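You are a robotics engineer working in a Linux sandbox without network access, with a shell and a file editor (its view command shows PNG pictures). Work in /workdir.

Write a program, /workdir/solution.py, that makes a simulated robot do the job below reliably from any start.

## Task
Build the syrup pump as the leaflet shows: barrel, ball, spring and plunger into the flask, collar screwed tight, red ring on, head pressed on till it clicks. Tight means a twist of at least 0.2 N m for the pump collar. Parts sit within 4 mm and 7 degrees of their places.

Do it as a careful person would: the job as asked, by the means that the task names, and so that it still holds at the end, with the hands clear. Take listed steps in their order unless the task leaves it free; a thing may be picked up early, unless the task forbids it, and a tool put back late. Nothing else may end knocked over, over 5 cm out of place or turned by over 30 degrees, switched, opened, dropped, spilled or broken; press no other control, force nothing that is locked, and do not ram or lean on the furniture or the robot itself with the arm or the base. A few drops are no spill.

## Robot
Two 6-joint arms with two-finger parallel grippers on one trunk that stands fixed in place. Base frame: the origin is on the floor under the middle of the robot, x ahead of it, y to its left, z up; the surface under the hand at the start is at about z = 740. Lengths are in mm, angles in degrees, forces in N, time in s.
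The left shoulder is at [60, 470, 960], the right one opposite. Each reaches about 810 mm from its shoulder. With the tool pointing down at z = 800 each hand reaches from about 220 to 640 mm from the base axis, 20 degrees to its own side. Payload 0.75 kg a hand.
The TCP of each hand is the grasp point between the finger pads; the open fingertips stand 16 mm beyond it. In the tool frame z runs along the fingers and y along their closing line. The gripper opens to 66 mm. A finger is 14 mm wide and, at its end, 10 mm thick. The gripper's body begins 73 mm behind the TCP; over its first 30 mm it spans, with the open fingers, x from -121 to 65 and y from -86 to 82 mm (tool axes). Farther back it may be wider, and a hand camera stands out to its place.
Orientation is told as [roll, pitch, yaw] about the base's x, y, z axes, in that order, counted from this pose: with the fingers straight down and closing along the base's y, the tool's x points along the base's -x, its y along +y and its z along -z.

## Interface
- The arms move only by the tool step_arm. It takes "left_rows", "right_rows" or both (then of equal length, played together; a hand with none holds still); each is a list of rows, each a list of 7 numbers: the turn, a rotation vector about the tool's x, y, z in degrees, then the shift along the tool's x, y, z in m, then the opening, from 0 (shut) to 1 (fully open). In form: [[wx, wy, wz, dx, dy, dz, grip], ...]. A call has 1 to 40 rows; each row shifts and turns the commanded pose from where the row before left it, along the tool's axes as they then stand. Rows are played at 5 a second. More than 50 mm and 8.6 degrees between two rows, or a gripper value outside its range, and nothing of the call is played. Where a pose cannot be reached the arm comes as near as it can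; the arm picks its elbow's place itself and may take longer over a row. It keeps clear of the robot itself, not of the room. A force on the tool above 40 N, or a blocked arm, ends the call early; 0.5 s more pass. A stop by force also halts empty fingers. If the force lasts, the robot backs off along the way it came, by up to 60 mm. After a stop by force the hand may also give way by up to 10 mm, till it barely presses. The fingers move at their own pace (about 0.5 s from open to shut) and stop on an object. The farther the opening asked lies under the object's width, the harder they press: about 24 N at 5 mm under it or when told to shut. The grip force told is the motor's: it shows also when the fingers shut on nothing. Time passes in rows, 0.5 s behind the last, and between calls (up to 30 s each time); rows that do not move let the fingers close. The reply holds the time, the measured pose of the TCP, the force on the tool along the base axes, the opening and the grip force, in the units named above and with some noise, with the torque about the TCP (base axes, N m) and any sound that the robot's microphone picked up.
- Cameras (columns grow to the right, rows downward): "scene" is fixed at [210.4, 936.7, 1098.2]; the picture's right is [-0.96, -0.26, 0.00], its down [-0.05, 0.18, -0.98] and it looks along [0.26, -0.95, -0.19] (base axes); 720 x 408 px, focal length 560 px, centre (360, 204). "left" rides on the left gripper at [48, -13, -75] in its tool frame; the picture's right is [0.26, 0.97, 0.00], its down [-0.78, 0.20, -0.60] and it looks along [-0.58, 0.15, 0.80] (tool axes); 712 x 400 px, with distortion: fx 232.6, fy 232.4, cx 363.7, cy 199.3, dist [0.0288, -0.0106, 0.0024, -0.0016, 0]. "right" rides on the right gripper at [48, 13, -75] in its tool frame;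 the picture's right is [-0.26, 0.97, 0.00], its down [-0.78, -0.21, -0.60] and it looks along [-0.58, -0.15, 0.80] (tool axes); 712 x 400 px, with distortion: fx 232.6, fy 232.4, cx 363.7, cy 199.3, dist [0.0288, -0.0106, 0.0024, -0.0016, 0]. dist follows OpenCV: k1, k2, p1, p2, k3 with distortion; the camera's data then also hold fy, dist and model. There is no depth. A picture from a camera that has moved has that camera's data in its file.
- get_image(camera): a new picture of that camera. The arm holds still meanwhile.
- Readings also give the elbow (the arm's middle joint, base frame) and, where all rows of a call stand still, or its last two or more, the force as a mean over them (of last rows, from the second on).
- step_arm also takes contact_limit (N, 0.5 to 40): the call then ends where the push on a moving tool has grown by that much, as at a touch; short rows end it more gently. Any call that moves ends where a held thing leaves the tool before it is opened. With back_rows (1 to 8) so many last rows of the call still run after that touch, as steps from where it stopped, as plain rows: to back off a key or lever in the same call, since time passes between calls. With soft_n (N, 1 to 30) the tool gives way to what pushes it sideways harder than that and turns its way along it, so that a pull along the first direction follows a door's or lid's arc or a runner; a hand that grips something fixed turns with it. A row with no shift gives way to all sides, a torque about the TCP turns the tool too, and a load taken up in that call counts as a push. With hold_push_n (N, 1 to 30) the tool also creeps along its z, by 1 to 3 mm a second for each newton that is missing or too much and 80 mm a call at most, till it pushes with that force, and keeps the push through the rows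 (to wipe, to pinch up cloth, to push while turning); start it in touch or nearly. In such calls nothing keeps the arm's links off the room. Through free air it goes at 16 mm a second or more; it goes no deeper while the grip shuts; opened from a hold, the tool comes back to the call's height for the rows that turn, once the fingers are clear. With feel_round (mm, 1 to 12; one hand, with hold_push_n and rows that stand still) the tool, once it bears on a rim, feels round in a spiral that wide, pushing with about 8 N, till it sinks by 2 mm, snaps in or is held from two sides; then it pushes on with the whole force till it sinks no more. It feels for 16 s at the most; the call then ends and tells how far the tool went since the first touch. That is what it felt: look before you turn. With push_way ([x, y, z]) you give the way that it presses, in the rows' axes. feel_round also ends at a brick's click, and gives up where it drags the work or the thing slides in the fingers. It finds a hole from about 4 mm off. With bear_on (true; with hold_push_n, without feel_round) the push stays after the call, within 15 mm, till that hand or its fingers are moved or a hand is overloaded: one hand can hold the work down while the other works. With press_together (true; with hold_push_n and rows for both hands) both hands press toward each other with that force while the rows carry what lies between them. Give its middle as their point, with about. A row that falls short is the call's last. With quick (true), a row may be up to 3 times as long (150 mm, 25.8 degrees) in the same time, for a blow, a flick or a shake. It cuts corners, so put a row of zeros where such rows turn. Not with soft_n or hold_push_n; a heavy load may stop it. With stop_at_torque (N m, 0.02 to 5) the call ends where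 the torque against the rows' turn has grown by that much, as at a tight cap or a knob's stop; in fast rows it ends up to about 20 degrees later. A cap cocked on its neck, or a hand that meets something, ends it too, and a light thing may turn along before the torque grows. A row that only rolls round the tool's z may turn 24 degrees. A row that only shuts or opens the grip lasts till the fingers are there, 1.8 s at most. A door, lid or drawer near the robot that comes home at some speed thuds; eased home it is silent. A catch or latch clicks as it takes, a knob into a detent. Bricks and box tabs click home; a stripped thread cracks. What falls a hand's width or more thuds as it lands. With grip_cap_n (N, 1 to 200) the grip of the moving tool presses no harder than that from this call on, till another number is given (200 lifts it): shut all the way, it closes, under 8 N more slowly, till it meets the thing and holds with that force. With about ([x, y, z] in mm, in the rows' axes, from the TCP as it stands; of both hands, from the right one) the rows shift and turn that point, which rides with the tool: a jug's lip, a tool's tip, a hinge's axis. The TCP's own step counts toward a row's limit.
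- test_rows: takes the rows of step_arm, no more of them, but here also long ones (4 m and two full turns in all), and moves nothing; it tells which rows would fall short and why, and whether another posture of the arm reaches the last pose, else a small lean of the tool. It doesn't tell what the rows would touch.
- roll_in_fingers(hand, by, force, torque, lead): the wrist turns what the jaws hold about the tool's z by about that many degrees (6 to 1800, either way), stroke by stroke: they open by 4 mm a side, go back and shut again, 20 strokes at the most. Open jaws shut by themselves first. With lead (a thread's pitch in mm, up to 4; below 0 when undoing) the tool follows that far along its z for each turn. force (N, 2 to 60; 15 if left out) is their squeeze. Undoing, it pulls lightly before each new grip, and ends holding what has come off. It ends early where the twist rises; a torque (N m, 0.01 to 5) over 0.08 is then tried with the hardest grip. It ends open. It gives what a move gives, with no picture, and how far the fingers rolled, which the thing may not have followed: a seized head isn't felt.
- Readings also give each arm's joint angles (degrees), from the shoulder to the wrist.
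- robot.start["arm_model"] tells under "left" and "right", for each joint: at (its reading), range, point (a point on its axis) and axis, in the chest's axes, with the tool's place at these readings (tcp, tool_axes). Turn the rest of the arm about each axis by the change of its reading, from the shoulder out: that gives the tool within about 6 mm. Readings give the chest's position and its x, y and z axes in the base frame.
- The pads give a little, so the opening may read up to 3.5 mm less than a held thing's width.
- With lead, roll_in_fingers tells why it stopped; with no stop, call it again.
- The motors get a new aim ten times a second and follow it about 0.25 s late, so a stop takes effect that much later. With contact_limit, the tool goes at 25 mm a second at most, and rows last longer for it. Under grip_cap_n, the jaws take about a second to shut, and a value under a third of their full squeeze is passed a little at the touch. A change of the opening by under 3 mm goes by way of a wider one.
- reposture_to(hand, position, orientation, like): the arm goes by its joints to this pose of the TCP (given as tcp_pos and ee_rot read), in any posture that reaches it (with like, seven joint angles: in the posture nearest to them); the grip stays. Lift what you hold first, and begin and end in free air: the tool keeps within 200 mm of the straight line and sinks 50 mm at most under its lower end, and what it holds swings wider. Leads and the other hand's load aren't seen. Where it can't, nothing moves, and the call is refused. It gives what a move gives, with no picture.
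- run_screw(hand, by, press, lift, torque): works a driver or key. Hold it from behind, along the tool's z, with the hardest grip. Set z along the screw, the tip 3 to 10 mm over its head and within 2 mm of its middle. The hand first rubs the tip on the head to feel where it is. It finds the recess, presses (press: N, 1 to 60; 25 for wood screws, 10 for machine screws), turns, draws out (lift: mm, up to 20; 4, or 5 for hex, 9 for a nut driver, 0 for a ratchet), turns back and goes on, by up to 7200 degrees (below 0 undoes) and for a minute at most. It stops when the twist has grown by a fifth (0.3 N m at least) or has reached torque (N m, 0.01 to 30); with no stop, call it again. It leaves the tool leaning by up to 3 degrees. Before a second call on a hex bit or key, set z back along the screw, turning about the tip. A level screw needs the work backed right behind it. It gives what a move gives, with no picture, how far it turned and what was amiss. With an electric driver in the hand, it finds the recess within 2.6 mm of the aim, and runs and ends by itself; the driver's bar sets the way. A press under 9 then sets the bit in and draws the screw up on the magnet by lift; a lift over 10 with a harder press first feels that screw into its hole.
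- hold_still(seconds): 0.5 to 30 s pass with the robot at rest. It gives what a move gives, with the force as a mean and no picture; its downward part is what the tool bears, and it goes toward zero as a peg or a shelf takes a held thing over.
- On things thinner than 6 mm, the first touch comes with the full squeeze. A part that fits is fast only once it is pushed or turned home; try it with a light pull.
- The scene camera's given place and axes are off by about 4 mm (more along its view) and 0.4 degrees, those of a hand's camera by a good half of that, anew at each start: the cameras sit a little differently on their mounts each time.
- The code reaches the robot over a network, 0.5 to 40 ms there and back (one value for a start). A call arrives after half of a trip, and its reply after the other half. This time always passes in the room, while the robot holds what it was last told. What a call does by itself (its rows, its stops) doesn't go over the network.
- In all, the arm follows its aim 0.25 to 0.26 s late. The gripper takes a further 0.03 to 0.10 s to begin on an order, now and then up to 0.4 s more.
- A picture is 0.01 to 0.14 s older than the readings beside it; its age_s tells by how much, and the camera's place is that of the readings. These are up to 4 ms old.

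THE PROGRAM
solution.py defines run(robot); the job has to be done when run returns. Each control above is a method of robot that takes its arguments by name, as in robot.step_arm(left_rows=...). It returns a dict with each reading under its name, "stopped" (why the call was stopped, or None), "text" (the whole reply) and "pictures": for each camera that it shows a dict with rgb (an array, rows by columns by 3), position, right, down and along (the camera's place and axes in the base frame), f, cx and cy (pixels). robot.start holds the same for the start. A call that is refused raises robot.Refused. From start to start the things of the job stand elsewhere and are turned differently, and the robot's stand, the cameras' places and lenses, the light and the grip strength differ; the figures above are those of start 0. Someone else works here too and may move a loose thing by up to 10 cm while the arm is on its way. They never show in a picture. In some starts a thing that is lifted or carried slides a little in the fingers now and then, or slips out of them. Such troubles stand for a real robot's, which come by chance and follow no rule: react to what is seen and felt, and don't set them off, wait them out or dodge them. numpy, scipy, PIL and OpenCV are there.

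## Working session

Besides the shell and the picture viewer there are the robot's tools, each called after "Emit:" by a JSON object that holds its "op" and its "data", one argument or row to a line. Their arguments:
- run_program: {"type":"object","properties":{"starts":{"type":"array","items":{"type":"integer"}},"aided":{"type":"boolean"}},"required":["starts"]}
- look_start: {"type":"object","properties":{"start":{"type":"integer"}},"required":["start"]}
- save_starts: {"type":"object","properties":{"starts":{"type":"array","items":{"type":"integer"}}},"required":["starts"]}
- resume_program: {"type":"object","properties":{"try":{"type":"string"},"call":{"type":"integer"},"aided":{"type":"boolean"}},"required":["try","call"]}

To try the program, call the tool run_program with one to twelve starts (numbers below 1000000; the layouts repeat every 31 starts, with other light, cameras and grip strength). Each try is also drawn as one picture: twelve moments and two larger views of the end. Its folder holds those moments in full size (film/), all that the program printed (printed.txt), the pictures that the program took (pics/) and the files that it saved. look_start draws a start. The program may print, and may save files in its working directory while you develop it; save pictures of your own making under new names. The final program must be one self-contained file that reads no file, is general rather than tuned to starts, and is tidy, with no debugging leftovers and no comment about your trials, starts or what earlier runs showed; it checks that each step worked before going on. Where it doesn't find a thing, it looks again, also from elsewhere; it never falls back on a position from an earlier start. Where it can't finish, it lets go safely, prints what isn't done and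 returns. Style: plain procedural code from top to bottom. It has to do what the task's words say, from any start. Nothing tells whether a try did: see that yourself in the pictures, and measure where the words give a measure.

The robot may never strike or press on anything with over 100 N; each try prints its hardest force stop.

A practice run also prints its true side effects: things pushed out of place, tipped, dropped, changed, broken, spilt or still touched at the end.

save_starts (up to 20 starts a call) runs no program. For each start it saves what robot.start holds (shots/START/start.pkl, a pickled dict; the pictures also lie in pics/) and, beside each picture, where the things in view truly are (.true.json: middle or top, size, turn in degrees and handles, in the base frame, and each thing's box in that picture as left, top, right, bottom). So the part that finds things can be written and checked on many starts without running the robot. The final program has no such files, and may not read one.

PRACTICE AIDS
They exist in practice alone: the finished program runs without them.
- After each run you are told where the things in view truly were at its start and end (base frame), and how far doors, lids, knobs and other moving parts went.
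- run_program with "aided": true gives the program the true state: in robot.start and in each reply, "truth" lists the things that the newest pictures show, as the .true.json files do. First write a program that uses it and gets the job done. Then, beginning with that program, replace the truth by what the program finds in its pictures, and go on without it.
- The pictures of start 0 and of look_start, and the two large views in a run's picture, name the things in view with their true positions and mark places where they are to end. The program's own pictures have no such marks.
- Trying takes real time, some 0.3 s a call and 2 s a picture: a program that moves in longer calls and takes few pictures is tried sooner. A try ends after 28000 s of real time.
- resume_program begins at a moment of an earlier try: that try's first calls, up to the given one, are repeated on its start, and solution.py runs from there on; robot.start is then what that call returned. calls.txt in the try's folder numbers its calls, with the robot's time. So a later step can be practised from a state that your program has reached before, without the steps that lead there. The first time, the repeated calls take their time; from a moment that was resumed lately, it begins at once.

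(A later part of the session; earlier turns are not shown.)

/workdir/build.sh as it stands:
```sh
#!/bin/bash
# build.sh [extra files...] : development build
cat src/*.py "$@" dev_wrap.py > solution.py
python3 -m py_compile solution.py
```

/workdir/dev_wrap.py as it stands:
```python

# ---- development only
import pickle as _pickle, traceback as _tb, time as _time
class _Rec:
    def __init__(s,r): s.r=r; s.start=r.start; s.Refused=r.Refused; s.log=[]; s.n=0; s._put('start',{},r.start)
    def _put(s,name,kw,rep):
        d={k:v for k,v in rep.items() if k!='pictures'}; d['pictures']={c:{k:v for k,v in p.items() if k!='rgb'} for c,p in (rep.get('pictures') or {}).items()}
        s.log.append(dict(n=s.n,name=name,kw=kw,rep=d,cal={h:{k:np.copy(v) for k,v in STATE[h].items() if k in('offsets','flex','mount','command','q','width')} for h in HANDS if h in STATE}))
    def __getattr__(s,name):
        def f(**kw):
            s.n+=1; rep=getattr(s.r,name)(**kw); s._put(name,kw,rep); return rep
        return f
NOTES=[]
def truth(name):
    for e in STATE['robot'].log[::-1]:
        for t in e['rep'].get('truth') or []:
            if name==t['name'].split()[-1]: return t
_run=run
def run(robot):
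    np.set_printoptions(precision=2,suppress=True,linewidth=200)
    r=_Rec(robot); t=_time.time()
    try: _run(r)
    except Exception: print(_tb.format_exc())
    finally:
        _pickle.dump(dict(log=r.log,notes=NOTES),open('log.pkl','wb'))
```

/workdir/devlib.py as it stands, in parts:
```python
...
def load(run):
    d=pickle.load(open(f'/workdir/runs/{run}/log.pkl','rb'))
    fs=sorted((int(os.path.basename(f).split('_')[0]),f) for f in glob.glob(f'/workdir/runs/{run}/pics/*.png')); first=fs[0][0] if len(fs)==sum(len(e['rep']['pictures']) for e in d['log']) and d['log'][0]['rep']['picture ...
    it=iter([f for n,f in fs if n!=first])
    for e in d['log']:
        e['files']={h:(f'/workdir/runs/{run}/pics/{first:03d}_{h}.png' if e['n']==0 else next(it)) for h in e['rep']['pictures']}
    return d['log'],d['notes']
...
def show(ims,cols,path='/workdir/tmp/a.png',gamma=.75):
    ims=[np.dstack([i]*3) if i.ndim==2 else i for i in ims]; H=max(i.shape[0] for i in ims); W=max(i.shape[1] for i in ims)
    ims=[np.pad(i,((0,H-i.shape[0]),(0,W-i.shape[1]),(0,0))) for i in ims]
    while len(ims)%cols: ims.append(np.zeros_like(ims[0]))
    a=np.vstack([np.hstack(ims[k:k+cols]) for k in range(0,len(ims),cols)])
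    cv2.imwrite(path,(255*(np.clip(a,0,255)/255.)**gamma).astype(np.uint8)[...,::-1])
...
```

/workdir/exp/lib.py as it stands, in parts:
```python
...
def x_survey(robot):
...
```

View /workdir/start0/pics/000_scene.png

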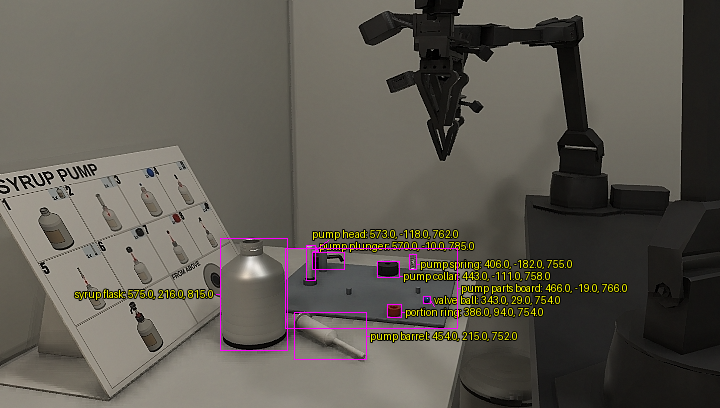

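```bash
cd /workdir && ls pics tmp | head -100; cat > tmp/leaf.py <<'E'
from devlib import *
exec(open('exp/lib.py').read())
import json
ims=[]
for st in (0,3,7,13):
    P=json.load(open(f'shots/{st}/pics/000_scene.json')); im=cv2.imread(f'shots/{st}/pics/000_scene.png')[...,::-1]
    ims.append(cv2.resize(im[130:408,0:330],None,fx=2.6,fy=2.6,interpolation=cv2.INTER_CUBIC))
show(ims,2)
E
./py tmp/leaf.py
```

```text
pics:

tmp:
V.pkl
a.png
b.png
calls.py
cover.py
crops.py
fing.pkl
fing.py
fing2.py
fing3.py
fit1.pkl
fit1.py
fit2.py
fit3.py
fit4.py
fric.npy
fric.py
hand.py
lay.py
lay.txt
notes.py
plan_survey.py
prof.py
sheet_left_0.png
sheet_left_1.png
sheet_left_2.png
sheet_left_3.png
sheet_right_0.png
sheet_right_1.png
sheet_right_2.png
sheet_right_3.png
sheet_scene_0.png
sheet_scene_1.png
sheet_scene_2.png
sheet_scene_3.png
state_s13.pkl
state_s13b.pkl
state_s13c.pkl
state_s13d.pkl
state_s13e.pkl
state_s13f.pkl
state_s13g.pkl
state_s13h.pkl
t.py
t1.py
t2.py
t3.py
```

View /workdir/tmp/a.png

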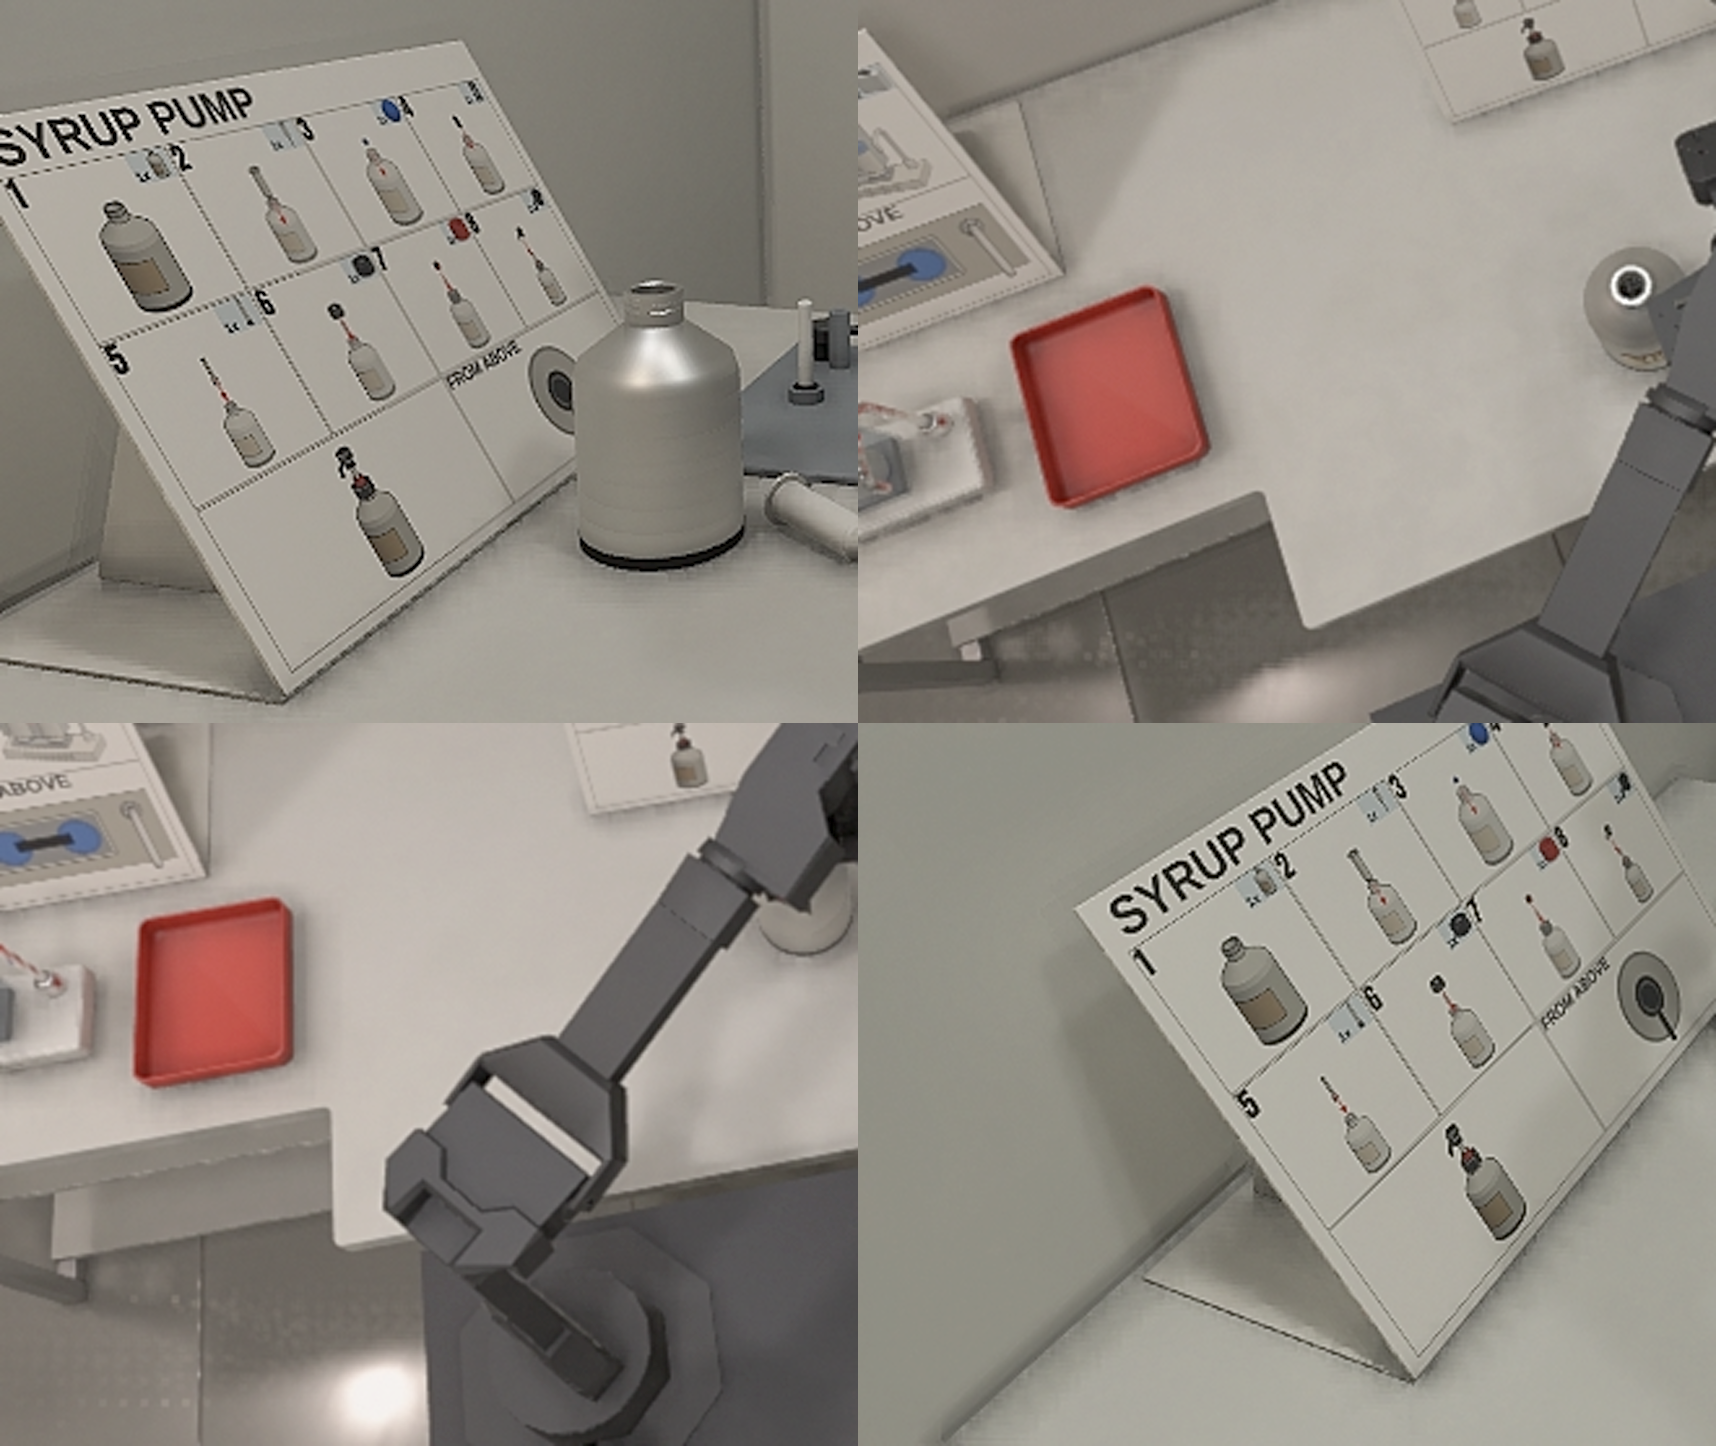

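```bash
cd /workdir && cat > exp/e20.py <<'E'
def run(robot):
    x_survey(robot)
E
./build.sh exp/lib.py exp/e20.py
```

```text
(no output)
```

Emit:
{"op": "run_program", "data": {
  "starts": [31,32,33,34,35,36,37,38,39,40,41,42],
  "aided": true
}}

```text
start 31: the program ran to its end; ended at 63 s after 48 calls; force stops 0; side effects: none; picture: runs/023_start31/film.png
truly, at the start (base frame, mm): syrup flask middle [575.0, 216.0, 815.0], turned -19.0 degrees; pump barrel middle [454.0, 215.0, 752.0], turned 60.0 degrees; valve ball middle [343.0, 29.0, 754.0], turned -52.0 degrees; pump spring middle [406.0, -182.0, 755.0], turned -76.0 degrees; pump plunger middle [570.0, -10.0, 785.0], turned -88.0 degrees; portion ring middle [386.0, 94.0, 754.0], turned 46.0 degrees; pump collar middle [443.0, -111.0, 758.0], turned -59.0 degrees; pump head middle [573.0, -118.0, 762.0], turned -59.0 degrees; pump parts board middle [466.0, -19.0, 766.0], turned -88.0 degrees
truly, at the end (base frame, mm): syrup flask middle [575.0, 216.0, 815.0], turned -19.0 degrees; pump barrel middle [454.0, 215.0, 752.0], turned 60.0 degrees; pump spring middle [406.0, -182.0, 755.0], turned -76.0 degrees; pump plunger middle [570.0, -10.0, 785.0], turned -88.0 degrees; portion ring middle [386.0, 94.0, 754.0], turned 46.0 degrees; pump collar middle [443.0, -111.0, 758.0], turned -59.0 degrees; pump head middle [573.0, -118.0, 762.0], turned -59.0 degrees
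cal 0.24181387234727808 [471.92 -17.84   2.05]

start 32: the program ran to its end; ended at 62 s after 48 calls; force stops 0; side effects: none; picture: runs/023_start32/film.png
truly, at the start (base frame, mm): syrup flask middle [428.0, 176.0, 815.0], turned -158.0 degrees; pump barrel middle [396.0, -93.0, 760.0], turned 36.0 degrees; valve ball middle [488.0, -104.0, 754.0], turned 58.0 degrees; pump spring middle [429.0, -281.0, 763.0], turned -130.0 degrees; pump plunger middle [480.0, -180.0, 785.0], turned -90.0 degrees; portion ring middle [276.0, 30.0, 746.0], turned 60.0 degrees; pump collar middle [493.0, 62.0, 750.0], turned -86.0 degrees; pump head middle [549.0, -232.0, 762.0], turned 96.0 degrees; pump parts board middle [375.0, -185.0, 766.0], turned -90.0 degrees; pump leaflet middle [657.0, 126.0, 873.0], turned -88.0 degrees
truly, at the end (base frame, mm): syrup flask middle [428.0, 176.0, 815.0], turned -158.0 degrees; pump barrel middle [396.0, -93.0, 760.0], turned 36.0 degrees; valve ball middle [488.0, -104.0, 754.0], turned 58.0 degrees; pump spring middle [429.0, -281.0, 763.0], turned -130.0 degrees; pump plunger middle [480.0, -180.0, 785.0], turned -90.0 degrees; portion ring middle [276.0, 30.0, 746.0], turned 60.0 degrees; pump collar middle [493.0, 62.0, 750.0], turned -86.0 degrees; pump head middle [549.0, -232.0, 762.0], turned 96.0 degrees; pump parts board middle [375.0, -185.0, 766.0], turned -90.0 degrees; scrap tray middle [435.0, 660.0, 755.0], turned -90.0 degrees
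cal 0.27431225391976705 [ 375.03 -183.47    0.48]

start 33: the program ran to its end; ended at 62 s after 48 calls; force stops 0; side effects: none; picture: runs/023_start33/film.png
truly, at the start (base frame, mm): syrup flask middle [313.0, 289.0, 815.0], turned 31.0 degrees; pump barrel middle [413.0, -77.0, 760.0], turned -123.0 degrees; valve ball middle [287.0, -178.0, 754.0], turned -26.0 degrees; pump spring middle [446.0, 2.0, 763.0], turned -44.0 degrees; pump plunger middle [483.0, -61.0, 785.0], turned -95.0 degrees; portion ring middle [261.0, 175.0, 746.0], turned 98.0 degrees; pump collar middle [521.0, -152.0, 758.0], turned -108.0 degrees; pump head middle [327.0, 144.0, 754.0], turned -34.0 degrees; pump parts board middle [378.0, -58.0, 766.0], turned -95.0 degrees; pump leaflet middle [585.0, 363.0, 873.0], turned -96.0 degrees
truly, at the end (base frame, mm): syrup flask middle [313.0, 289.0, 815.0], turned 31.0 degrees; pump barrel middle [413.0, -77.0, 760.0], turned -123.0 degrees; valve ball middle [287.0, -178.0, 754.0], turned -26.0 degrees; pump spring middle [446.0, 2.0, 763.0], turned -44.0 degrees; pump plunger middle [483.0, -61.0, 785.0], turned -95.0 degrees; pump collar middle [521.0, -152.0, 758.0], turned -108.0 degrees; pump head middle [327.0, 144.0, 754.0], turned -34.0 degrees; pump leaflet middle [585.0, 363.0, 873.0], turned -96.0 degrees; pump parts board middle [378.0, -58.0, 766.0], turned -95.0 degrees
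cal 0.2700590356230782 [381.66 -51.9   -3.88]

start 34: the program ran to its end; ended at 63 s after 48 calls; force stops 0; side effects: none; picture: runs/023_start34/film.png
truly, at the start (base frame, mm): syrup flask middle [416.0, 280.0, 815.0], turned -86.0 degrees; pump barrel middle [622.0, 76.0, 755.0], turned 31.0 degrees; valve ball middle [560.0, -233.0, 746.0], turned 158.0 degrees; pump spring middle [306.0, -138.0, 755.0], turned 123.0 degrees; pump plunger middle [583.0, -78.0, 785.0], turned -91.0 degrees; portion ring middle [537.0, 25.0, 754.0], turned -116.0 degrees; pump collar middle [436.0, 20.0, 758.0], turned 137.0 degrees; pump head middle [612.0, 1.0, 762.0], turned 69.0 degrees; pump parts board middle [478.0, -82.0, 766.0], turned -91.0 degrees; pump leaflet middle [766.0, 179.0, 873.0], turned -91.0 degrees
truly, at the end (base frame, mm): syrup flask middle [416.0, 280.0, 815.0], turned -86.0 degrees; pump barrel middle [622.0, 76.0, 755.0], turned 31.0 degrees; valve ball middle [560.0, -233.0, 746.0], turned 158.0 degrees; pump spring middle [306.0, -138.0, 755.0], turned 123.0 degrees; pump plunger middle [583.0, -78.0, 785.0], turned -91.0 degrees; portion ring middle [537.0, 25.0, 754.0], turned -116.0 degrees; pump collar middle [436.0, 20.0, 758.0], turned 137.0 degrees; pump head middle [612.0, 1.0, 762.0], turned 69.0 degrees; pump parts board middle [478.0, -82.0, 766.0], turned -91.0 degrees
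cal 0.24897926690497327 [476.58 -81.74  -0.46]

start 35: the program ran to its end; ended at 63 s after 48 calls; force stops 0; side effects: none; picture: runs/023_start35/film.png
truly, at the start (base frame, mm): syrup flask middle [401.0, 123.0, 815.0], turned -89.0 degrees; pump barrel middle [319.0, -207.0, 760.0], turned 60.0 degrees; valve ball middle [508.0, -146.0, 754.0], turned -78.0 degrees; pump spring middle [275.0, -289.0, 747.0], turned 0.0 degrees; pump plunger middle [480.0, -130.0, 785.0], turned -90.0 degrees; portion ring middle [303.0, -38.0, 754.0], turned -131.0 degrees; pump collar middle [405.0, -287.0, 754.0], turned -53.0 degrees; pump head middle [366.0, -121.0, 762.0], turned 124.0 degrees; pump parts board middle [375.0, -135.0, 766.0], turned -90.0 degrees; pump leaflet middle [647.0, 115.0, 873.0], turned -90.0 degrees
truly, at the end (base frame, mm): syrup flask middle [401.0, 123.0, 815.0], turned -89.0 degrees; pump barrel middle [319.0, -207.0, 760.0], turned 60.0 degrees; valve ball middle [508.0, -146.0, 754.0], turned -78.0 degrees; pump spring middle [275.0, -289.0, 747.0], turned 0.0 degrees; pump plunger middle [480.0, -130.0, 785.0], turned -90.0 degrees; portion ring middle [303.0, -38.0, 754.0], turned -131.0 degrees; pump collar middle [405.0, -287.0, 754.0], turned -53.0 degrees; pump head middle [366.0, -121.0, 762.0], turned 124.0 degrees; pump parts board middle [375.0, -135.0, 766.0], turned -90.0 degrees; pump leaflet middle [647.0, 115.0, 873.0], turned -90.0 degrees
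cal 0.35591901155352135 [ 374.97 -138.29   -0.45]

start 36: the program ran to its end; ended at 61 s after 48 calls; force stops 0; side effects: none; picture: runs/023_start36/film.png
truly, at the start (base frame, mm): syrup flask middle [381.0, 149.0, 815.0], turned -102.0 degrees; pump barrel middle [461.0, 7.0, 760.0], turned 21.0 degrees; valve ball middle [301.0, -45.0, 754.0], turned 72.0 degrees; pump spring middle [380.0, -258.0, 755.0], turned 99.0 degrees; pump plunger middle [530.0, -80.0, 785.0], turned -90.0 degrees; portion ring middle [480.0, 194.0, 746.0], turned 78.0 degrees; pump collar middle [471.0, -170.0, 758.0], turned 141.0 degrees; pump head middle [566.0, -251.0, 754.0], turned -54.0 degrees; pump parts board middle [425.0, -85.0, 766.0], turned -90.0 degrees; pump leaflet middle [705.0, 152.0, 873.0], turned -89.0 degrees
truly, at the end (base frame, mm): syrup flask middle [381.0, 149.0, 815.0], turned -102.0 degrees; pump barrel middle [461.0, 7.0, 760.0], turned 21.0 degrees; valve ball middle [301.0, -45.0, 754.0], turned 72.0 degrees; pump spring middle [380.0, -258.0, 755.0], turned 99.0 degrees; pump plunger middle [530.0, -80.0, 785.0], turned -90.0 degrees; portion ring middle [480.0, 194.0, 746.0], turned 78.0 degrees; pump collar middle [471.0, -170.0, 758.0], turned 141.0 degrees; pump head middle [566.0, -251.0, 754.0], turned -54.0 degrees; pump parts board middle [425.0, -85.0, 766.0], turned -90.0 degrees
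cal 0.3994593692915752 [419.66 -83.11   0.61]

start 37: the program ran to its end; ended at 63 s after 48 calls; force stops 0; side effects: none; picture: runs/023_start37/film.png
truly, at the start (base frame, mm): syrup flask middle [528.0, 140.0, 815.0], turned -31.0 degrees; pump barrel middle [404.0, -56.0, 760.0], turned -152.0 degrees; valve ball middle [362.0, -36.0, 754.0], turned -19.0 degrees; pump spring middle [515.0, -116.0, 763.0], turned -85.0 degrees; pump plunger middle [536.0, -74.0, 785.0], turned -91.0 degrees; portion ring middle [339.0, 64.0, 752.0], turned 64.0 degrees; pump collar middle [364.0, -136.0, 758.0], turned 11.0 degrees; pump head middle [582.0, -218.0, 762.0], turned 71.0 degrees; pump parts board middle [431.0, -78.0, 766.0], turned -91.0 degrees; pump leaflet middle [710.0, 177.0, 873.0], turned -89.0 degrees
truly, at the end (base frame, mm): syrup flask middle [528.0, 140.0, 815.0], turned -31.0 degrees; pump barrel middle [404.0, -56.0, 760.0], turned -152.0 degrees; valve ball middle [362.0, -36.0, 754.0], turned -19.0 degrees; pump spring middle [515.0, -116.0, 763.0], turned -85.0 degrees; pump plunger middle [536.0, -74.0, 785.0], turned -91.0 degrees; portion ring middle [339.0, 64.0, 752.0], turned 64.0 degrees; pump collar middle [364.0, -136.0, 758.0], turned 11.0 degrees; pump head middle [582.0, -218.0, 762.0], turned 71.0 degrees; pump parts board middle [431.0, -78.0, 766.0], turned -91.0 degrees
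cal 0.3289295843213399 [430.33 -74.33   0.03]

start 38: the program ran to its end; ended at 62 s after 48 calls; force stops 0; side effects: none; picture: runs/023_start38/film.png
truly, at the start (base frame, mm): syrup flask middle [466.0, 240.0, 815.0], turned 113.0 degrees; pump barrel middle [509.0, -79.0, 760.0], turned 136.0 degrees; valve ball middle [294.0, -81.0, 754.0], turned 51.0 degrees; pump spring middle [248.0, -96.0, 747.0], turned -92.0 degrees; pump plunger middle [528.0, -26.0, 785.0], turned -90.0 degrees; portion ring middle [367.0, 173.0, 746.0], turned 98.0 degrees; pump collar middle [566.0, 63.0, 758.0], turned -27.0 degrees; pump head middle [399.0, 45.0, 762.0], turned 119.0 degrees; pump parts board middle [423.0, -32.0, 766.0], turned -90.0 degrees
truly, at the end (base frame, mm): syrup flask middle [466.0, 240.0, 815.0], turned 113.0 degrees; pump barrel middle [509.0, -79.0, 760.0], turned 136.0 degrees; valve ball middle [294.0, -81.0, 754.0], turned 51.0 degrees; pump spring middle [248.0, -96.0, 747.0], turned -92.0 degrees; pump plunger middle [528.0, -26.0, 785.0], turned -90.0 degrees; portion ring middle [367.0, 173.0, 746.0], turned 98.0 degrees; pump collar middle [566.0, 63.0, 758.0], turned -27.0 degrees; pump head middle [399.0, 45.0, 762.0], turned 119.0 degrees; pump leaflet middle [710.0, 230.0, 873.0], turned -90.0 degrees; pump parts board middle [423.0, -32.0, 766.0], turned -90.0 degrees
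cal 0.43889491649629253 [425.65 -26.45   1.29]

start 39: the program ran to its end; ended at 63 s after 48 calls; force stops 0; side effects: none; picture: runs/023_start39/film.png
truly, at the start (base frame, mm): syrup flask middle [431.0, 259.0, 815.0], turned -9.0 degrees; pump barrel middle [487.0, -133.0, 760.0], turned -99.0 degrees; valve ball middle [384.0, -48.0, 754.0], turned 76.0 degrees; pump spring middle [354.0, -83.0, 763.0], turned -168.0 degrees; pump plunger middle [530.0, -30.0, 785.0], turned -90.0 degrees; portion ring middle [431.0, 96.0, 754.0], turned -7.0 degrees; pump collar middle [362.0, -208.0, 750.0], turned -60.0 degrees; pump head middle [553.0, 74.0, 762.0], turned 90.0 degrees; pump parts board middle [425.0, -35.0, 766.0], turned -90.0 degrees
truly, at the end (base frame, mm): syrup flask middle [431.0, 259.0, 815.0], turned -9.0 degrees; pump barrel middle [487.0, -133.0, 760.0], turned -99.0 degrees; valve ball middle [384.0, -48.0, 754.0], turned 76.0 degrees; pump spring middle [354.0, -83.0, 763.0], turned -168.0 degrees; pump plunger middle [530.0, -30.0, 785.0], turned -90.0 degrees; portion ring middle [431.0, 96.0, 754.0], turned -7.0 degrees; pump collar middle [362.0, -208.0, 750.0], turned -60.0 degrees; pump head middle [553.0, 74.0, 762.0], turned 90.0 degrees; pump leaflet middle [712.0, 247.0, 873.0], turned -88.0 degrees
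cal 0.33468967465319677 [419.99 -35.03   0.09]

start 40: the program ran to its end; ended at 63 s after 48 calls; force stops 0; side effects: none; picture: runs/023_start40/film.png
truly, at the start (base frame, mm): syrup flask middle [417.0, 118.0, 815.0], turned 75.0 degrees; pump barrel middle [551.0, -226.0, 760.0], turned 71.0 degrees; valve ball middle [304.0, -323.0, 746.0], turned 121.0 degrees; pump spring middle [409.0, -238.0, 763.0], turned -94.0 degrees; pump plunger middle [580.0, -180.0, 785.0], turned -90.0 degrees; portion ring middle [409.0, 28.0, 746.0], turned 157.0 degrees; pump collar middle [526.0, -102.0, 758.0], turned -80.0 degrees; pump head middle [709.0, -239.0, 754.0], turned 109.0 degrees; pump parts board middle [475.0, -185.0, 766.0], turned -90.0 degrees; pump leaflet middle [751.0, 59.0, 873.0], turned -90.0 degrees
truly, at the end (base frame, mm): syrup flask middle [417.0, 118.0, 815.0], turned 75.0 degrees; pump barrel middle [551.0, -226.0, 760.0], turned 71.0 degrees; valve ball middle [304.0, -323.0, 746.0], turned 121.0 degrees; pump spring middle [409.0, -238.0, 763.0], turned -94.0 degrees; pump plunger middle [580.0, -180.0, 785.0], turned -90.0 degrees; portion ring middle [409.0, 28.0, 746.0], turned 157.0 degrees; pump collar middle [526.0, -102.0, 758.0], turned -80.0 degrees; pump head middle [709.0, -239.0, 754.0], turned 109.0 degrees; pump parts board middle [475.0, -185.0, 766.0], turned -90.0 degrees
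cal 0.31184120005892146 [ 474.11 -186.11   -0.08]

start 41: the program ran to its end; ended at 62 s after 48 calls; force stops 0; side effects: none; picture: runs/023_start41/film.png
truly, at the start (base frame, mm): syrup flask middle [373.0, 272.0, 815.0], turned -18.0 degrees; pump barrel middle [430.0, -15.0, 760.0], turned 78.0 degrees; valve ball middle [366.0, -56.0, 754.0], turned 39.0 degrees; pump spring middle [247.0, -148.0, 747.0], turned 96.0 degrees; pump plunger middle [533.0, -30.0, 785.0], turned -87.0 degrees; portion ring middle [497.0, 270.0, 746.0], turned -132.0 degrees; pump collar middle [374.0, -185.0, 756.0], turned -56.0 degrees; pump head middle [537.0, 83.0, 762.0], turned 37.0 degrees; pump parts board middle [429.0, -40.0, 766.0], turned -87.0 degrees; pump leaflet middle [710.0, 230.0, 873.0], turned -90.0 degrees
truly, at the end (base frame, mm): syrup flask middle [373.0, 272.0, 815.0], turned -18.0 degrees; pump barrel middle [430.0, -15.0, 760.0], turned 78.0 degrees; valve ball middle [366.0, -56.0, 754.0], turned 39.0 degrees; pump spring middle [247.0, -148.0, 747.0], turned 96.0 degrees; pump plunger middle [533.0, -30.0, 785.0], turned -87.0 degrees; portion ring middle [497.0, 270.0, 746.0], turned -132.0 degrees; pump collar middle [374.0, -185.0, 756.0], turned -56.0 degrees; pump head middle [537.0, 83.0, 762.0], turned 37.0 degrees; pump leaflet middle [710.0, 230.0, 873.0], turned -90.0 degrees; pump parts board middle [429.0, -40.0, 766.0], turned -87.0 degrees
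cal 0.329484926175986 [435.13 -38.14   2.76]

start 42: the program ran to its end; ended at 64 s after 48 calls; force stops 0; side effects: none; picture: runs/023_start42/film.png
truly, at the start (base frame, mm): syrup flask middle [506.0, 152.0, 815.0], turned -11.0 degrees; pump barrel middle [481.0, 36.0, 754.0], turned -178.0 degrees; valve ball middle [271.0, -186.0, 754.0], turned -90.0 degrees; pump spring middle [338.0, -72.0, 763.0], turned 108.0 degrees; pump plunger middle [530.0, -130.0, 785.0], turned -90.0 degrees; portion ring middle [397.0, 120.0, 746.0], turned 60.0 degrees; pump collar middle [444.0, -32.0, 758.0], turned 25.0 degrees; pump head middle [630.0, -178.0, 754.0], turned 154.0 degrees; pump parts board middle [425.0, -135.0, 766.0], turned -90.0 degrees
truly, at the end (base frame, mm): syrup flask middle [506.0, 152.0, 815.0], turned -11.0 degrees; pump barrel middle [481.0, 36.0, 754.0], turned -178.0 degrees; pump spring middle [338.0, -72.0, 763.0], turned 108.0 degrees; pump plunger middle [530.0, -130.0, 785.0], turned -90.0 degrees; portion ring middle [397.0, 120.0, 746.0], turned 60.0 degrees; pump collar middle [444.0, -32.0, 758.0], turned 25.0 degrees; pump head middle [630.0, -178.0, 754.0], turned 154.0 degrees; pump parts board middle [425.0, -135.0, 766.0], turned -90.0 degrees
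cal 0.3331255142016493 [ 433.91 -132.14    0.58]
```

Emit:
{"op": "run_program", "data": {
  "starts": [43,44,45,46,47,48,49,50,51,52],
  "aided": true
}}

```text
start 43: the program ran to its end; ended at 62 s after 48 calls; force stops 0; side effects: none; picture: runs/024_start43/film.png
truly, at the start (base frame, mm): syrup flask middle [495.0, 290.0, 815.0], turned -40.0 degrees; pump barrel middle [339.0, -79.0, 760.0], turned 80.0 degrees; valve ball middle [450.0, -65.0, 754.0], turned -36.0 degrees; pump spring middle [322.0, -134.0, 763.0], turned 176.0 degrees; pump plunger middle [513.0, -32.0, 785.0], turned -90.0 degrees; portion ring middle [352.0, 285.0, 746.0], turned -25.0 degrees; pump collar middle [449.0, -183.0, 755.0], turned 90.0 degrees; pump head middle [371.0, 20.0, 762.0], turned 59.0 degrees; pump parts board middle [408.0, -36.0, 766.0], turned -90.0 degrees; pump leaflet middle [693.0, 256.0, 873.0], turned -93.0 degrees
truly, at the end (base frame, mm): syrup flask middle [495.0, 290.0, 815.0], turned -40.0 degrees; pump barrel middle [339.0, -79.0, 760.0], turned 80.0 degrees; valve ball middle [450.0, -65.0, 754.0], turned -36.0 degrees; pump spring middle [322.0, -134.0, 763.0], turned 176.0 degrees; pump plunger middle [513.0, -32.0, 785.0], turned -90.0 degrees; portion ring middle [352.0, 285.0, 746.0], turned -25.0 degrees; pump collar middle [449.0, -183.0, 755.0], turned 90.0 degrees; pump head middle [371.0, 20.0, 762.0], turned 59.0 degrees; pump leaflet middle [693.0, 256.0, 873.0], turned -93.0 degrees; pump parts board middle [408.0, -36.0, 766.0], turned -90.0 degrees
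cal 0.3343133420080041 [410.44 -39.28  -0.24]

start 44: the program ran to its end; ended at 64 s after 48 calls; force stops 0; side effects: none; picture: runs/024_start44/film.png
truly, at the start (base frame, mm): syrup flask middle [351.0, 191.0, 815.0], turned 98.0 degrees; pump barrel middle [508.0, 83.0, 752.0], turned -135.0 degrees; valve ball middle [381.0, -123.0, 754.0], turned -63.0 degrees; pump spring middle [459.0, -25.0, 763.0], turned -12.0 degrees; pump plunger middle [480.0, -80.0, 785.0], turned -90.0 degrees; portion ring middle [436.0, 138.0, 746.0], turned -73.0 degrees; pump collar middle [325.0, -171.0, 758.0], turned 26.0 degrees; pump head middle [551.0, -228.0, 754.0], turned 113.0 degrees; pump parts board middle [375.0, -85.0, 766.0], turned -90.0 degrees; pump leaflet middle [660.0, 180.0, 873.0], turned -90.0 degrees
truly, at the end (base frame, mm): syrup flask middle [351.0, 191.0, 815.0], turned 98.0 degrees; pump barrel middle [508.0, 83.0, 752.0], turned -135.0 degrees; valve ball middle [381.0, -123.0, 754.0], turned -63.0 degrees; pump spring middle [459.0, -25.0, 763.0], turned -12.0 degrees; pump plunger middle [480.0, -80.0, 785.0], turned -90.0 degrees; portion ring middle [436.0, 138.0, 746.0], turned -73.0 degrees; pump collar middle [325.0, -171.0, 758.0], turned 26.0 degrees; pump head middle [551.0, -228.0, 754.0], turned 113.0 degrees; pump parts board middle [375.0, -85.0, 766.0], turned -90.0 degrees; pump leaflet middle [660.0, 180.0, 873.0], turned -90.0 degrees
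cal 0.24482817424770031 [380.16 -76.74   1.14]

start 45: the program ran to its end; ended at 62 s after 48 calls; force stops 0; side effects: none; picture: runs/024_start45/film.png
truly, at the start (base frame, mm): syrup flask middle [421.0, 276.0, 815.0], turned -176.0 degrees; pump barrel middle [644.0, -171.0, 752.0], turned -13.0 degrees; valve ball middle [294.0, -133.0, 754.0], turned 21.0 degrees; pump spring middle [319.0, -186.0, 747.0], turned -180.0 degrees; pump plunger middle [530.0, -30.0, 785.0], turned -90.0 degrees; portion ring middle [384.0, 63.0, 754.0], turned -105.0 degrees; pump collar middle [518.0, 173.0, 750.0], turned -16.0 degrees; pump head middle [520.0, -200.0, 754.0], turned 27.0 degrees; pump parts board middle [425.0, -35.0, 766.0], turned -90.0 degrees; pump leaflet middle [703.0, 245.0, 873.0], turned -91.0 degrees
truly, at the end (base frame, mm): syrup flask middle [421.0, 276.0, 815.0], turned -176.0 degrees; pump barrel middle [644.0, -171.0, 752.0], turned -13.0 degrees; pump spring middle [319.0, -186.0, 747.0], turned -180.0 degrees; pump plunger middle [530.0, -30.0, 785.0], turned -90.0 degrees; portion ring middle [384.0, 63.0, 754.0], turned -105.0 degrees; pump collar middle [518.0, 173.0, 750.0], turned -16.0 degrees; pump head middle [520.0, -200.0, 754.0], turned 27.0 degrees; pump leaflet middle [703.0, 245.0, 873.0], turned -91.0 degrees; pump parts board middle [425.0, -35.0, 766.0], turned -90.0 degrees
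cal 0.23199020777146007 [427.18 -32.37   0.48]

start 46: the program ran to its end; ended at 62 s after 48 calls; force stops 0; side effects: none; picture: runs/024_start46/film.png
truly, at the start (base frame, mm): syrup flask middle [382.0, 230.0, 815.0], turned 87.0 degrees; pump barrel middle [535.0, 44.0, 760.0], turned -137.0 degrees; valve ball middle [396.0, 53.0, 754.0], turned 51.0 degrees; pump spring middle [349.0, -133.0, 763.0], turned -109.0 degrees; pump plunger middle [530.0, -30.0, 785.0], turned -90.0 degrees; portion ring middle [477.0, 172.0, 746.0], turned -158.0 degrees; pump collar middle [482.0, -137.0, 758.0], turned -16.0 degrees; pump head middle [619.0, -51.0, 754.0], turned -108.0 degrees; pump parts board middle [425.0, -35.0, 766.0], turned -90.0 degrees
truly, at the end (base frame, mm): syrup flask middle [382.0, 230.0, 815.0], turned 87.0 degrees; pump barrel middle [535.0, 44.0, 760.0], turned -137.0 degrees; pump spring middle [349.0, -133.0, 763.0], turned -109.0 degrees; pump plunger middle [530.0, -30.0, 785.0], turned -90.0 degrees; portion ring middle [477.0, 172.0, 746.0], turned -158.0 degrees; pump collar middle [482.0, -137.0, 758.0], turned -16.0 degrees; pump head middle [619.0, -51.0, 754.0], turned -108.0 degrees; pump leaflet middle [714.0, 247.0, 873.0], turned -91.0 degrees; pump parts board middle [425.0, -35.0, 766.0], turned -90.0 degrees
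cal 0.3145222602585201 [423.39 -34.3    0.42]

start 47: the program ran to its end; ended at 62 s after 48 calls; force stops 0; side effects: none; picture: runs/024_start47/film.png
truly, at the start (base frame, mm): syrup flask middle [403.0, 142.0, 815.0], turned -151.0 degrees; pump barrel middle [559.0, -286.0, 752.0], turned 150.0 degrees; valve ball middle [359.0, -107.0, 754.0], turned -61.0 degrees; pump spring middle [414.0, -177.0, 763.0], turned 38.0 degrees; pump plunger middle [480.0, -180.0, 785.0], turned -90.0 degrees; portion ring middle [301.0, -68.0, 754.0], turned 51.0 degrees; pump collar middle [311.0, -180.0, 758.0], turned -34.0 degrees; pump head middle [471.0, -7.0, 754.0], turned 82.0 degrees; pump parts board middle [375.0, -185.0, 766.0], turned -90.0 degrees
truly, at the end (base frame, mm): syrup flask middle [403.0, 142.0, 815.0], turned -151.0 degrees; pump barrel middle [559.0, -286.0, 752.0], turned 150.0 degrees; valve ball middle [359.0, -107.0, 754.0], turned -61.0 degrees; pump spring middle [414.0, -177.0, 763.0], turned 38.0 degrees; pump plunger middle [480.0, -180.0, 785.0], turned -90.0 degrees; portion ring middle [301.0, -68.0, 754.0], turned 51.0 degrees; pump collar middle [311.0, -180.0, 758.0], turned -34.0 degrees; pump head middle [471.0, -7.0, 754.0], turned 82.0 degrees; pump parts board middle [375.0, -185.0, 766.0], turned -90.0 degrees; scrap tray middle [435.0, 660.0, 755.0], turned -90.0 degrees
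cal 0.23582691344922235 [ 374.82 -186.04   -0.29]

start 48: the program ran to its end; ended at 62 s after 48 calls; force stops 0; side effects: none; picture: runs/024_start48/film.png
truly, at the start (base frame, mm): syrup flask middle [434.0, 287.0, 815.0], turned -47.0 degrees; pump barrel middle [442.0, -215.0, 752.0], turned -104.0 degrees; valve ball middle [282.0, -33.0, 754.0], turned -117.0 degrees; pump spring middle [323.0, -192.0, 747.0], turned -11.0 degrees; pump plunger middle [530.0, -30.0, 785.0], turned -90.0 degrees; portion ring middle [362.0, 175.0, 746.0], turned -132.0 degrees; pump collar middle [553.0, 252.0, 750.0], turned -155.0 degrees; pump head middle [467.0, -37.0, 762.0], turned -36.0 degrees; pump parts board middle [425.0, -35.0, 766.0], turned -90.0 degrees; pump leaflet middle [718.0, 222.0, 873.0], turned -90.0 degrees
truly, at the end (base frame, mm): syrup flask middle [434.0, 287.0, 815.0], turned -47.0 degrees; pump barrel middle [442.0, -215.0, 752.0], turned -104.0 degrees; pump spring middle [323.0, -192.0, 747.0], turned -11.0 degrees; pump plunger middle [530.0, -30.0, 785.0], turned -90.0 degrees; portion ring middle [362.0, 175.0, 746.0], turned -132.0 degrees; pump collar middle [553.0, 252.0, 750.0], turned -155.0 degrees; pump head middle [467.0, -37.0, 762.0], turned -36.0 degrees
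cal 0.23936220350912235 [428.88 -37.48  -0.25]

start 49: the program ran to its end; ended at 63 s after 48 calls; force stops 0; side effects: none; picture: runs/024_start49/film.png
truly, at the start (base frame, mm): syrup flask middle [466.0, 270.0, 815.0], turned 148.0 degrees; pump barrel middle [481.0, 24.0, 760.0], turned -5.0 degrees; valve ball middle [524.0, -197.0, 754.0], turned -38.0 degrees; pump spring middle [373.0, -131.0, 763.0], turned -50.0 degrees; pump plunger middle [530.0, -80.0, 785.0], turned -90.0 degrees; portion ring middle [454.0, 168.0, 746.0], turned -2.0 degrees; pump collar middle [472.0, -99.0, 758.0], turned -99.0 degrees; pump head middle [472.0, -281.0, 754.0], turned 107.0 degrees; pump parts board middle [425.0, -85.0, 766.0], turned -90.0 degrees; pump leaflet middle [698.0, 166.0, 873.0], turned -90.0 degrees
truly, at the end (base frame, mm): syrup flask middle [466.0, 270.0, 815.0], turned 148.0 degrees; pump barrel middle [481.0, 24.0, 760.0], turned -5.0 degrees; valve ball middle [524.0, -197.0, 754.0], turned -38.0 degrees; pump spring middle [373.0, -131.0, 763.0], turned -50.0 degrees; pump plunger middle [530.0, -80.0, 785.0], turned -90.0 degrees; portion ring middle [454.0, 168.0, 746.0], turned -2.0 degrees; pump collar middle [472.0, -99.0, 758.0], turned -99.0 degrees; pump head middle [472.0, -281.0, 754.0], turned 107.0 degrees; pump parts board middle [425.0, -85.0, 766.0], turned -90.0 degrees
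cal 0.33472639178581975 [420.88 -82.9    0.31]

start 50: the program ran to its end; ended at 63 s after 48 calls; force stops 0; side effects: none; picture: runs/024_start50/film.png
truly, at the start (base frame, mm): syrup flask middle [404.0, 99.0, 815.0], turned 3.0 degrees; pump barrel middle [477.0, -53.0, 760.0], turned 70.0 degrees; valve ball middle [370.0, -193.0, 754.0], turned 81.0 degrees; pump spring middle [305.0, -353.0, 755.0], turned 39.0 degrees; pump plunger middle [480.0, -180.0, 785.0], turned -90.0 degrees; portion ring middle [307.0, 91.0, 746.0], turned -116.0 degrees; pump collar middle [307.0, -6.0, 750.0], turned 99.0 degrees; pump head middle [367.0, -259.0, 762.0], turned 94.0 degrees; pump parts board middle [375.0, -185.0, 766.0], turned -90.0 degrees; pump leaflet middle [661.0, 54.0, 873.0], turned -91.0 degrees
truly, at the end (base frame, mm): syrup flask middle [404.0, 99.0, 815.0], turned 3.0 degrees; pump barrel middle [477.0, -53.0, 760.0], turned 70.0 degrees; valve ball middle [370.0, -193.0, 754.0], turned 81.0 degrees; pump spring middle [305.0, -353.0, 755.0], turned 39.0 degrees; pump plunger middle [480.0, -180.0, 785.0], turned -90.0 degrees; portion ring middle [307.0, 91.0, 746.0], turned -116.0 degrees; pump head middle [367.0, -259.0, 762.0], turned 94.0 degrees; pump parts board middle [375.0, -185.0, 766.0], turned -90.0 degrees; scrap tray middle [435.0, 660.0, 755.0], turned -90.0 degrees
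cal 0.25262037924750275 [ 374.88 -185.36   -0.07]

start 51: the program ran to its end; ended at 62 s after 48 calls; force stops 0; side effects: none; picture: runs/024_start51/film.png
truly, at the start (base frame, mm): syrup flask middle [357.0, 158.0, 815.0], turned -34.0 degrees; pump barrel middle [477.0, -185.0, 760.0], turned 16.0 degrees; valve ball middle [458.0, -308.0, 746.0], turned 66.0 degrees; pump spring middle [302.0, -264.0, 763.0], turned 122.0 degrees; pump plunger middle [530.0, -130.0, 785.0], turned -90.0 degrees; portion ring middle [455.0, 92.0, 746.0], turned -49.0 degrees; pump collar middle [623.0, -123.0, 750.0], turned 83.0 degrees; pump head middle [515.0, -52.0, 762.0], turned -121.0 degrees; pump parts board middle [425.0, -135.0, 766.0], turned -90.0 degrees
truly, at the end (base frame, mm): syrup flask middle [357.0, 158.0, 815.0], turned -34.0 degrees; pump barrel middle [477.0, -185.0, 760.0], turned 16.0 degrees; valve ball middle [458.0, -308.0, 746.0], turned 66.0 degrees; pump spring middle [302.0, -264.0, 763.0], turned 122.0 degrees; pump plunger middle [530.0, -130.0, 785.0], turned -90.0 degrees; portion ring middle [455.0, 92.0, 746.0], turned -49.0 degrees; pump collar middle [623.0, -123.0, 750.0], turned 83.0 degrees; pump head middle [515.0, -52.0, 762.0], turned -121.0 degrees; pump parts board middle [425.0, -135.0, 766.0], turned -90.0 degrees
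cal 0.3795011514855189 [ 423.55 -133.64    0.23]

start 52: the program ran to its end; ended at 62 s after 48 calls; force stops 0; side effects: none; picture: runs/024_start52/film.png
truly, at the start (base frame, mm): syrup flask middle [375.0, 120.0, 815.0], turned 96.0 degrees; pump barrel middle [342.0, -365.0, 760.0], turned -52.0 degrees; valve ball middle [314.0, -201.0, 754.0], turned 140.0 degrees; pump spring middle [377.0, -297.0, 763.0], turned -51.0 degrees; pump plunger middle [516.0, -243.0, 785.0], turned -91.0 degrees; portion ring middle [371.0, -43.0, 746.0], turned 165.0 degrees; pump collar middle [668.0, -314.0, 750.0], turned -145.0 degrees; pump head middle [453.0, -1.0, 754.0], turned -75.0 degrees; pump parts board middle [411.0, -245.0, 766.0], turned -91.0 degrees
truly, at the end (base frame, mm): syrup flask middle [375.0, 120.0, 815.0], turned 96.0 degrees; pump barrel middle [342.0, -365.0, 760.0], turned -52.0 degrees; valve ball middle [314.0, -201.0, 754.0], turned 140.0 degrees; pump spring middle [377.0, -297.0, 763.0], turned -51.0 degrees; pump plunger middle [516.0, -243.0, 785.0], turned -91.0 degrees; portion ring middle [371.0, -43.0, 746.0], turned 165.0 degrees; pump collar middle [668.0, -314.0, 750.0], turned -145.0 degrees; pump head middle [453.0, -1.0, 754.0], turned -75.0 degrees; pump parts board middle [411.0, -245.0, 766.0], turned -91.0 degrees; scrap tray middle [485.0, 610.0, 755.0], turned -90.0 degrees
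cal 0.3667341364068521 [ 405.36 -243.61   -1.26]
```

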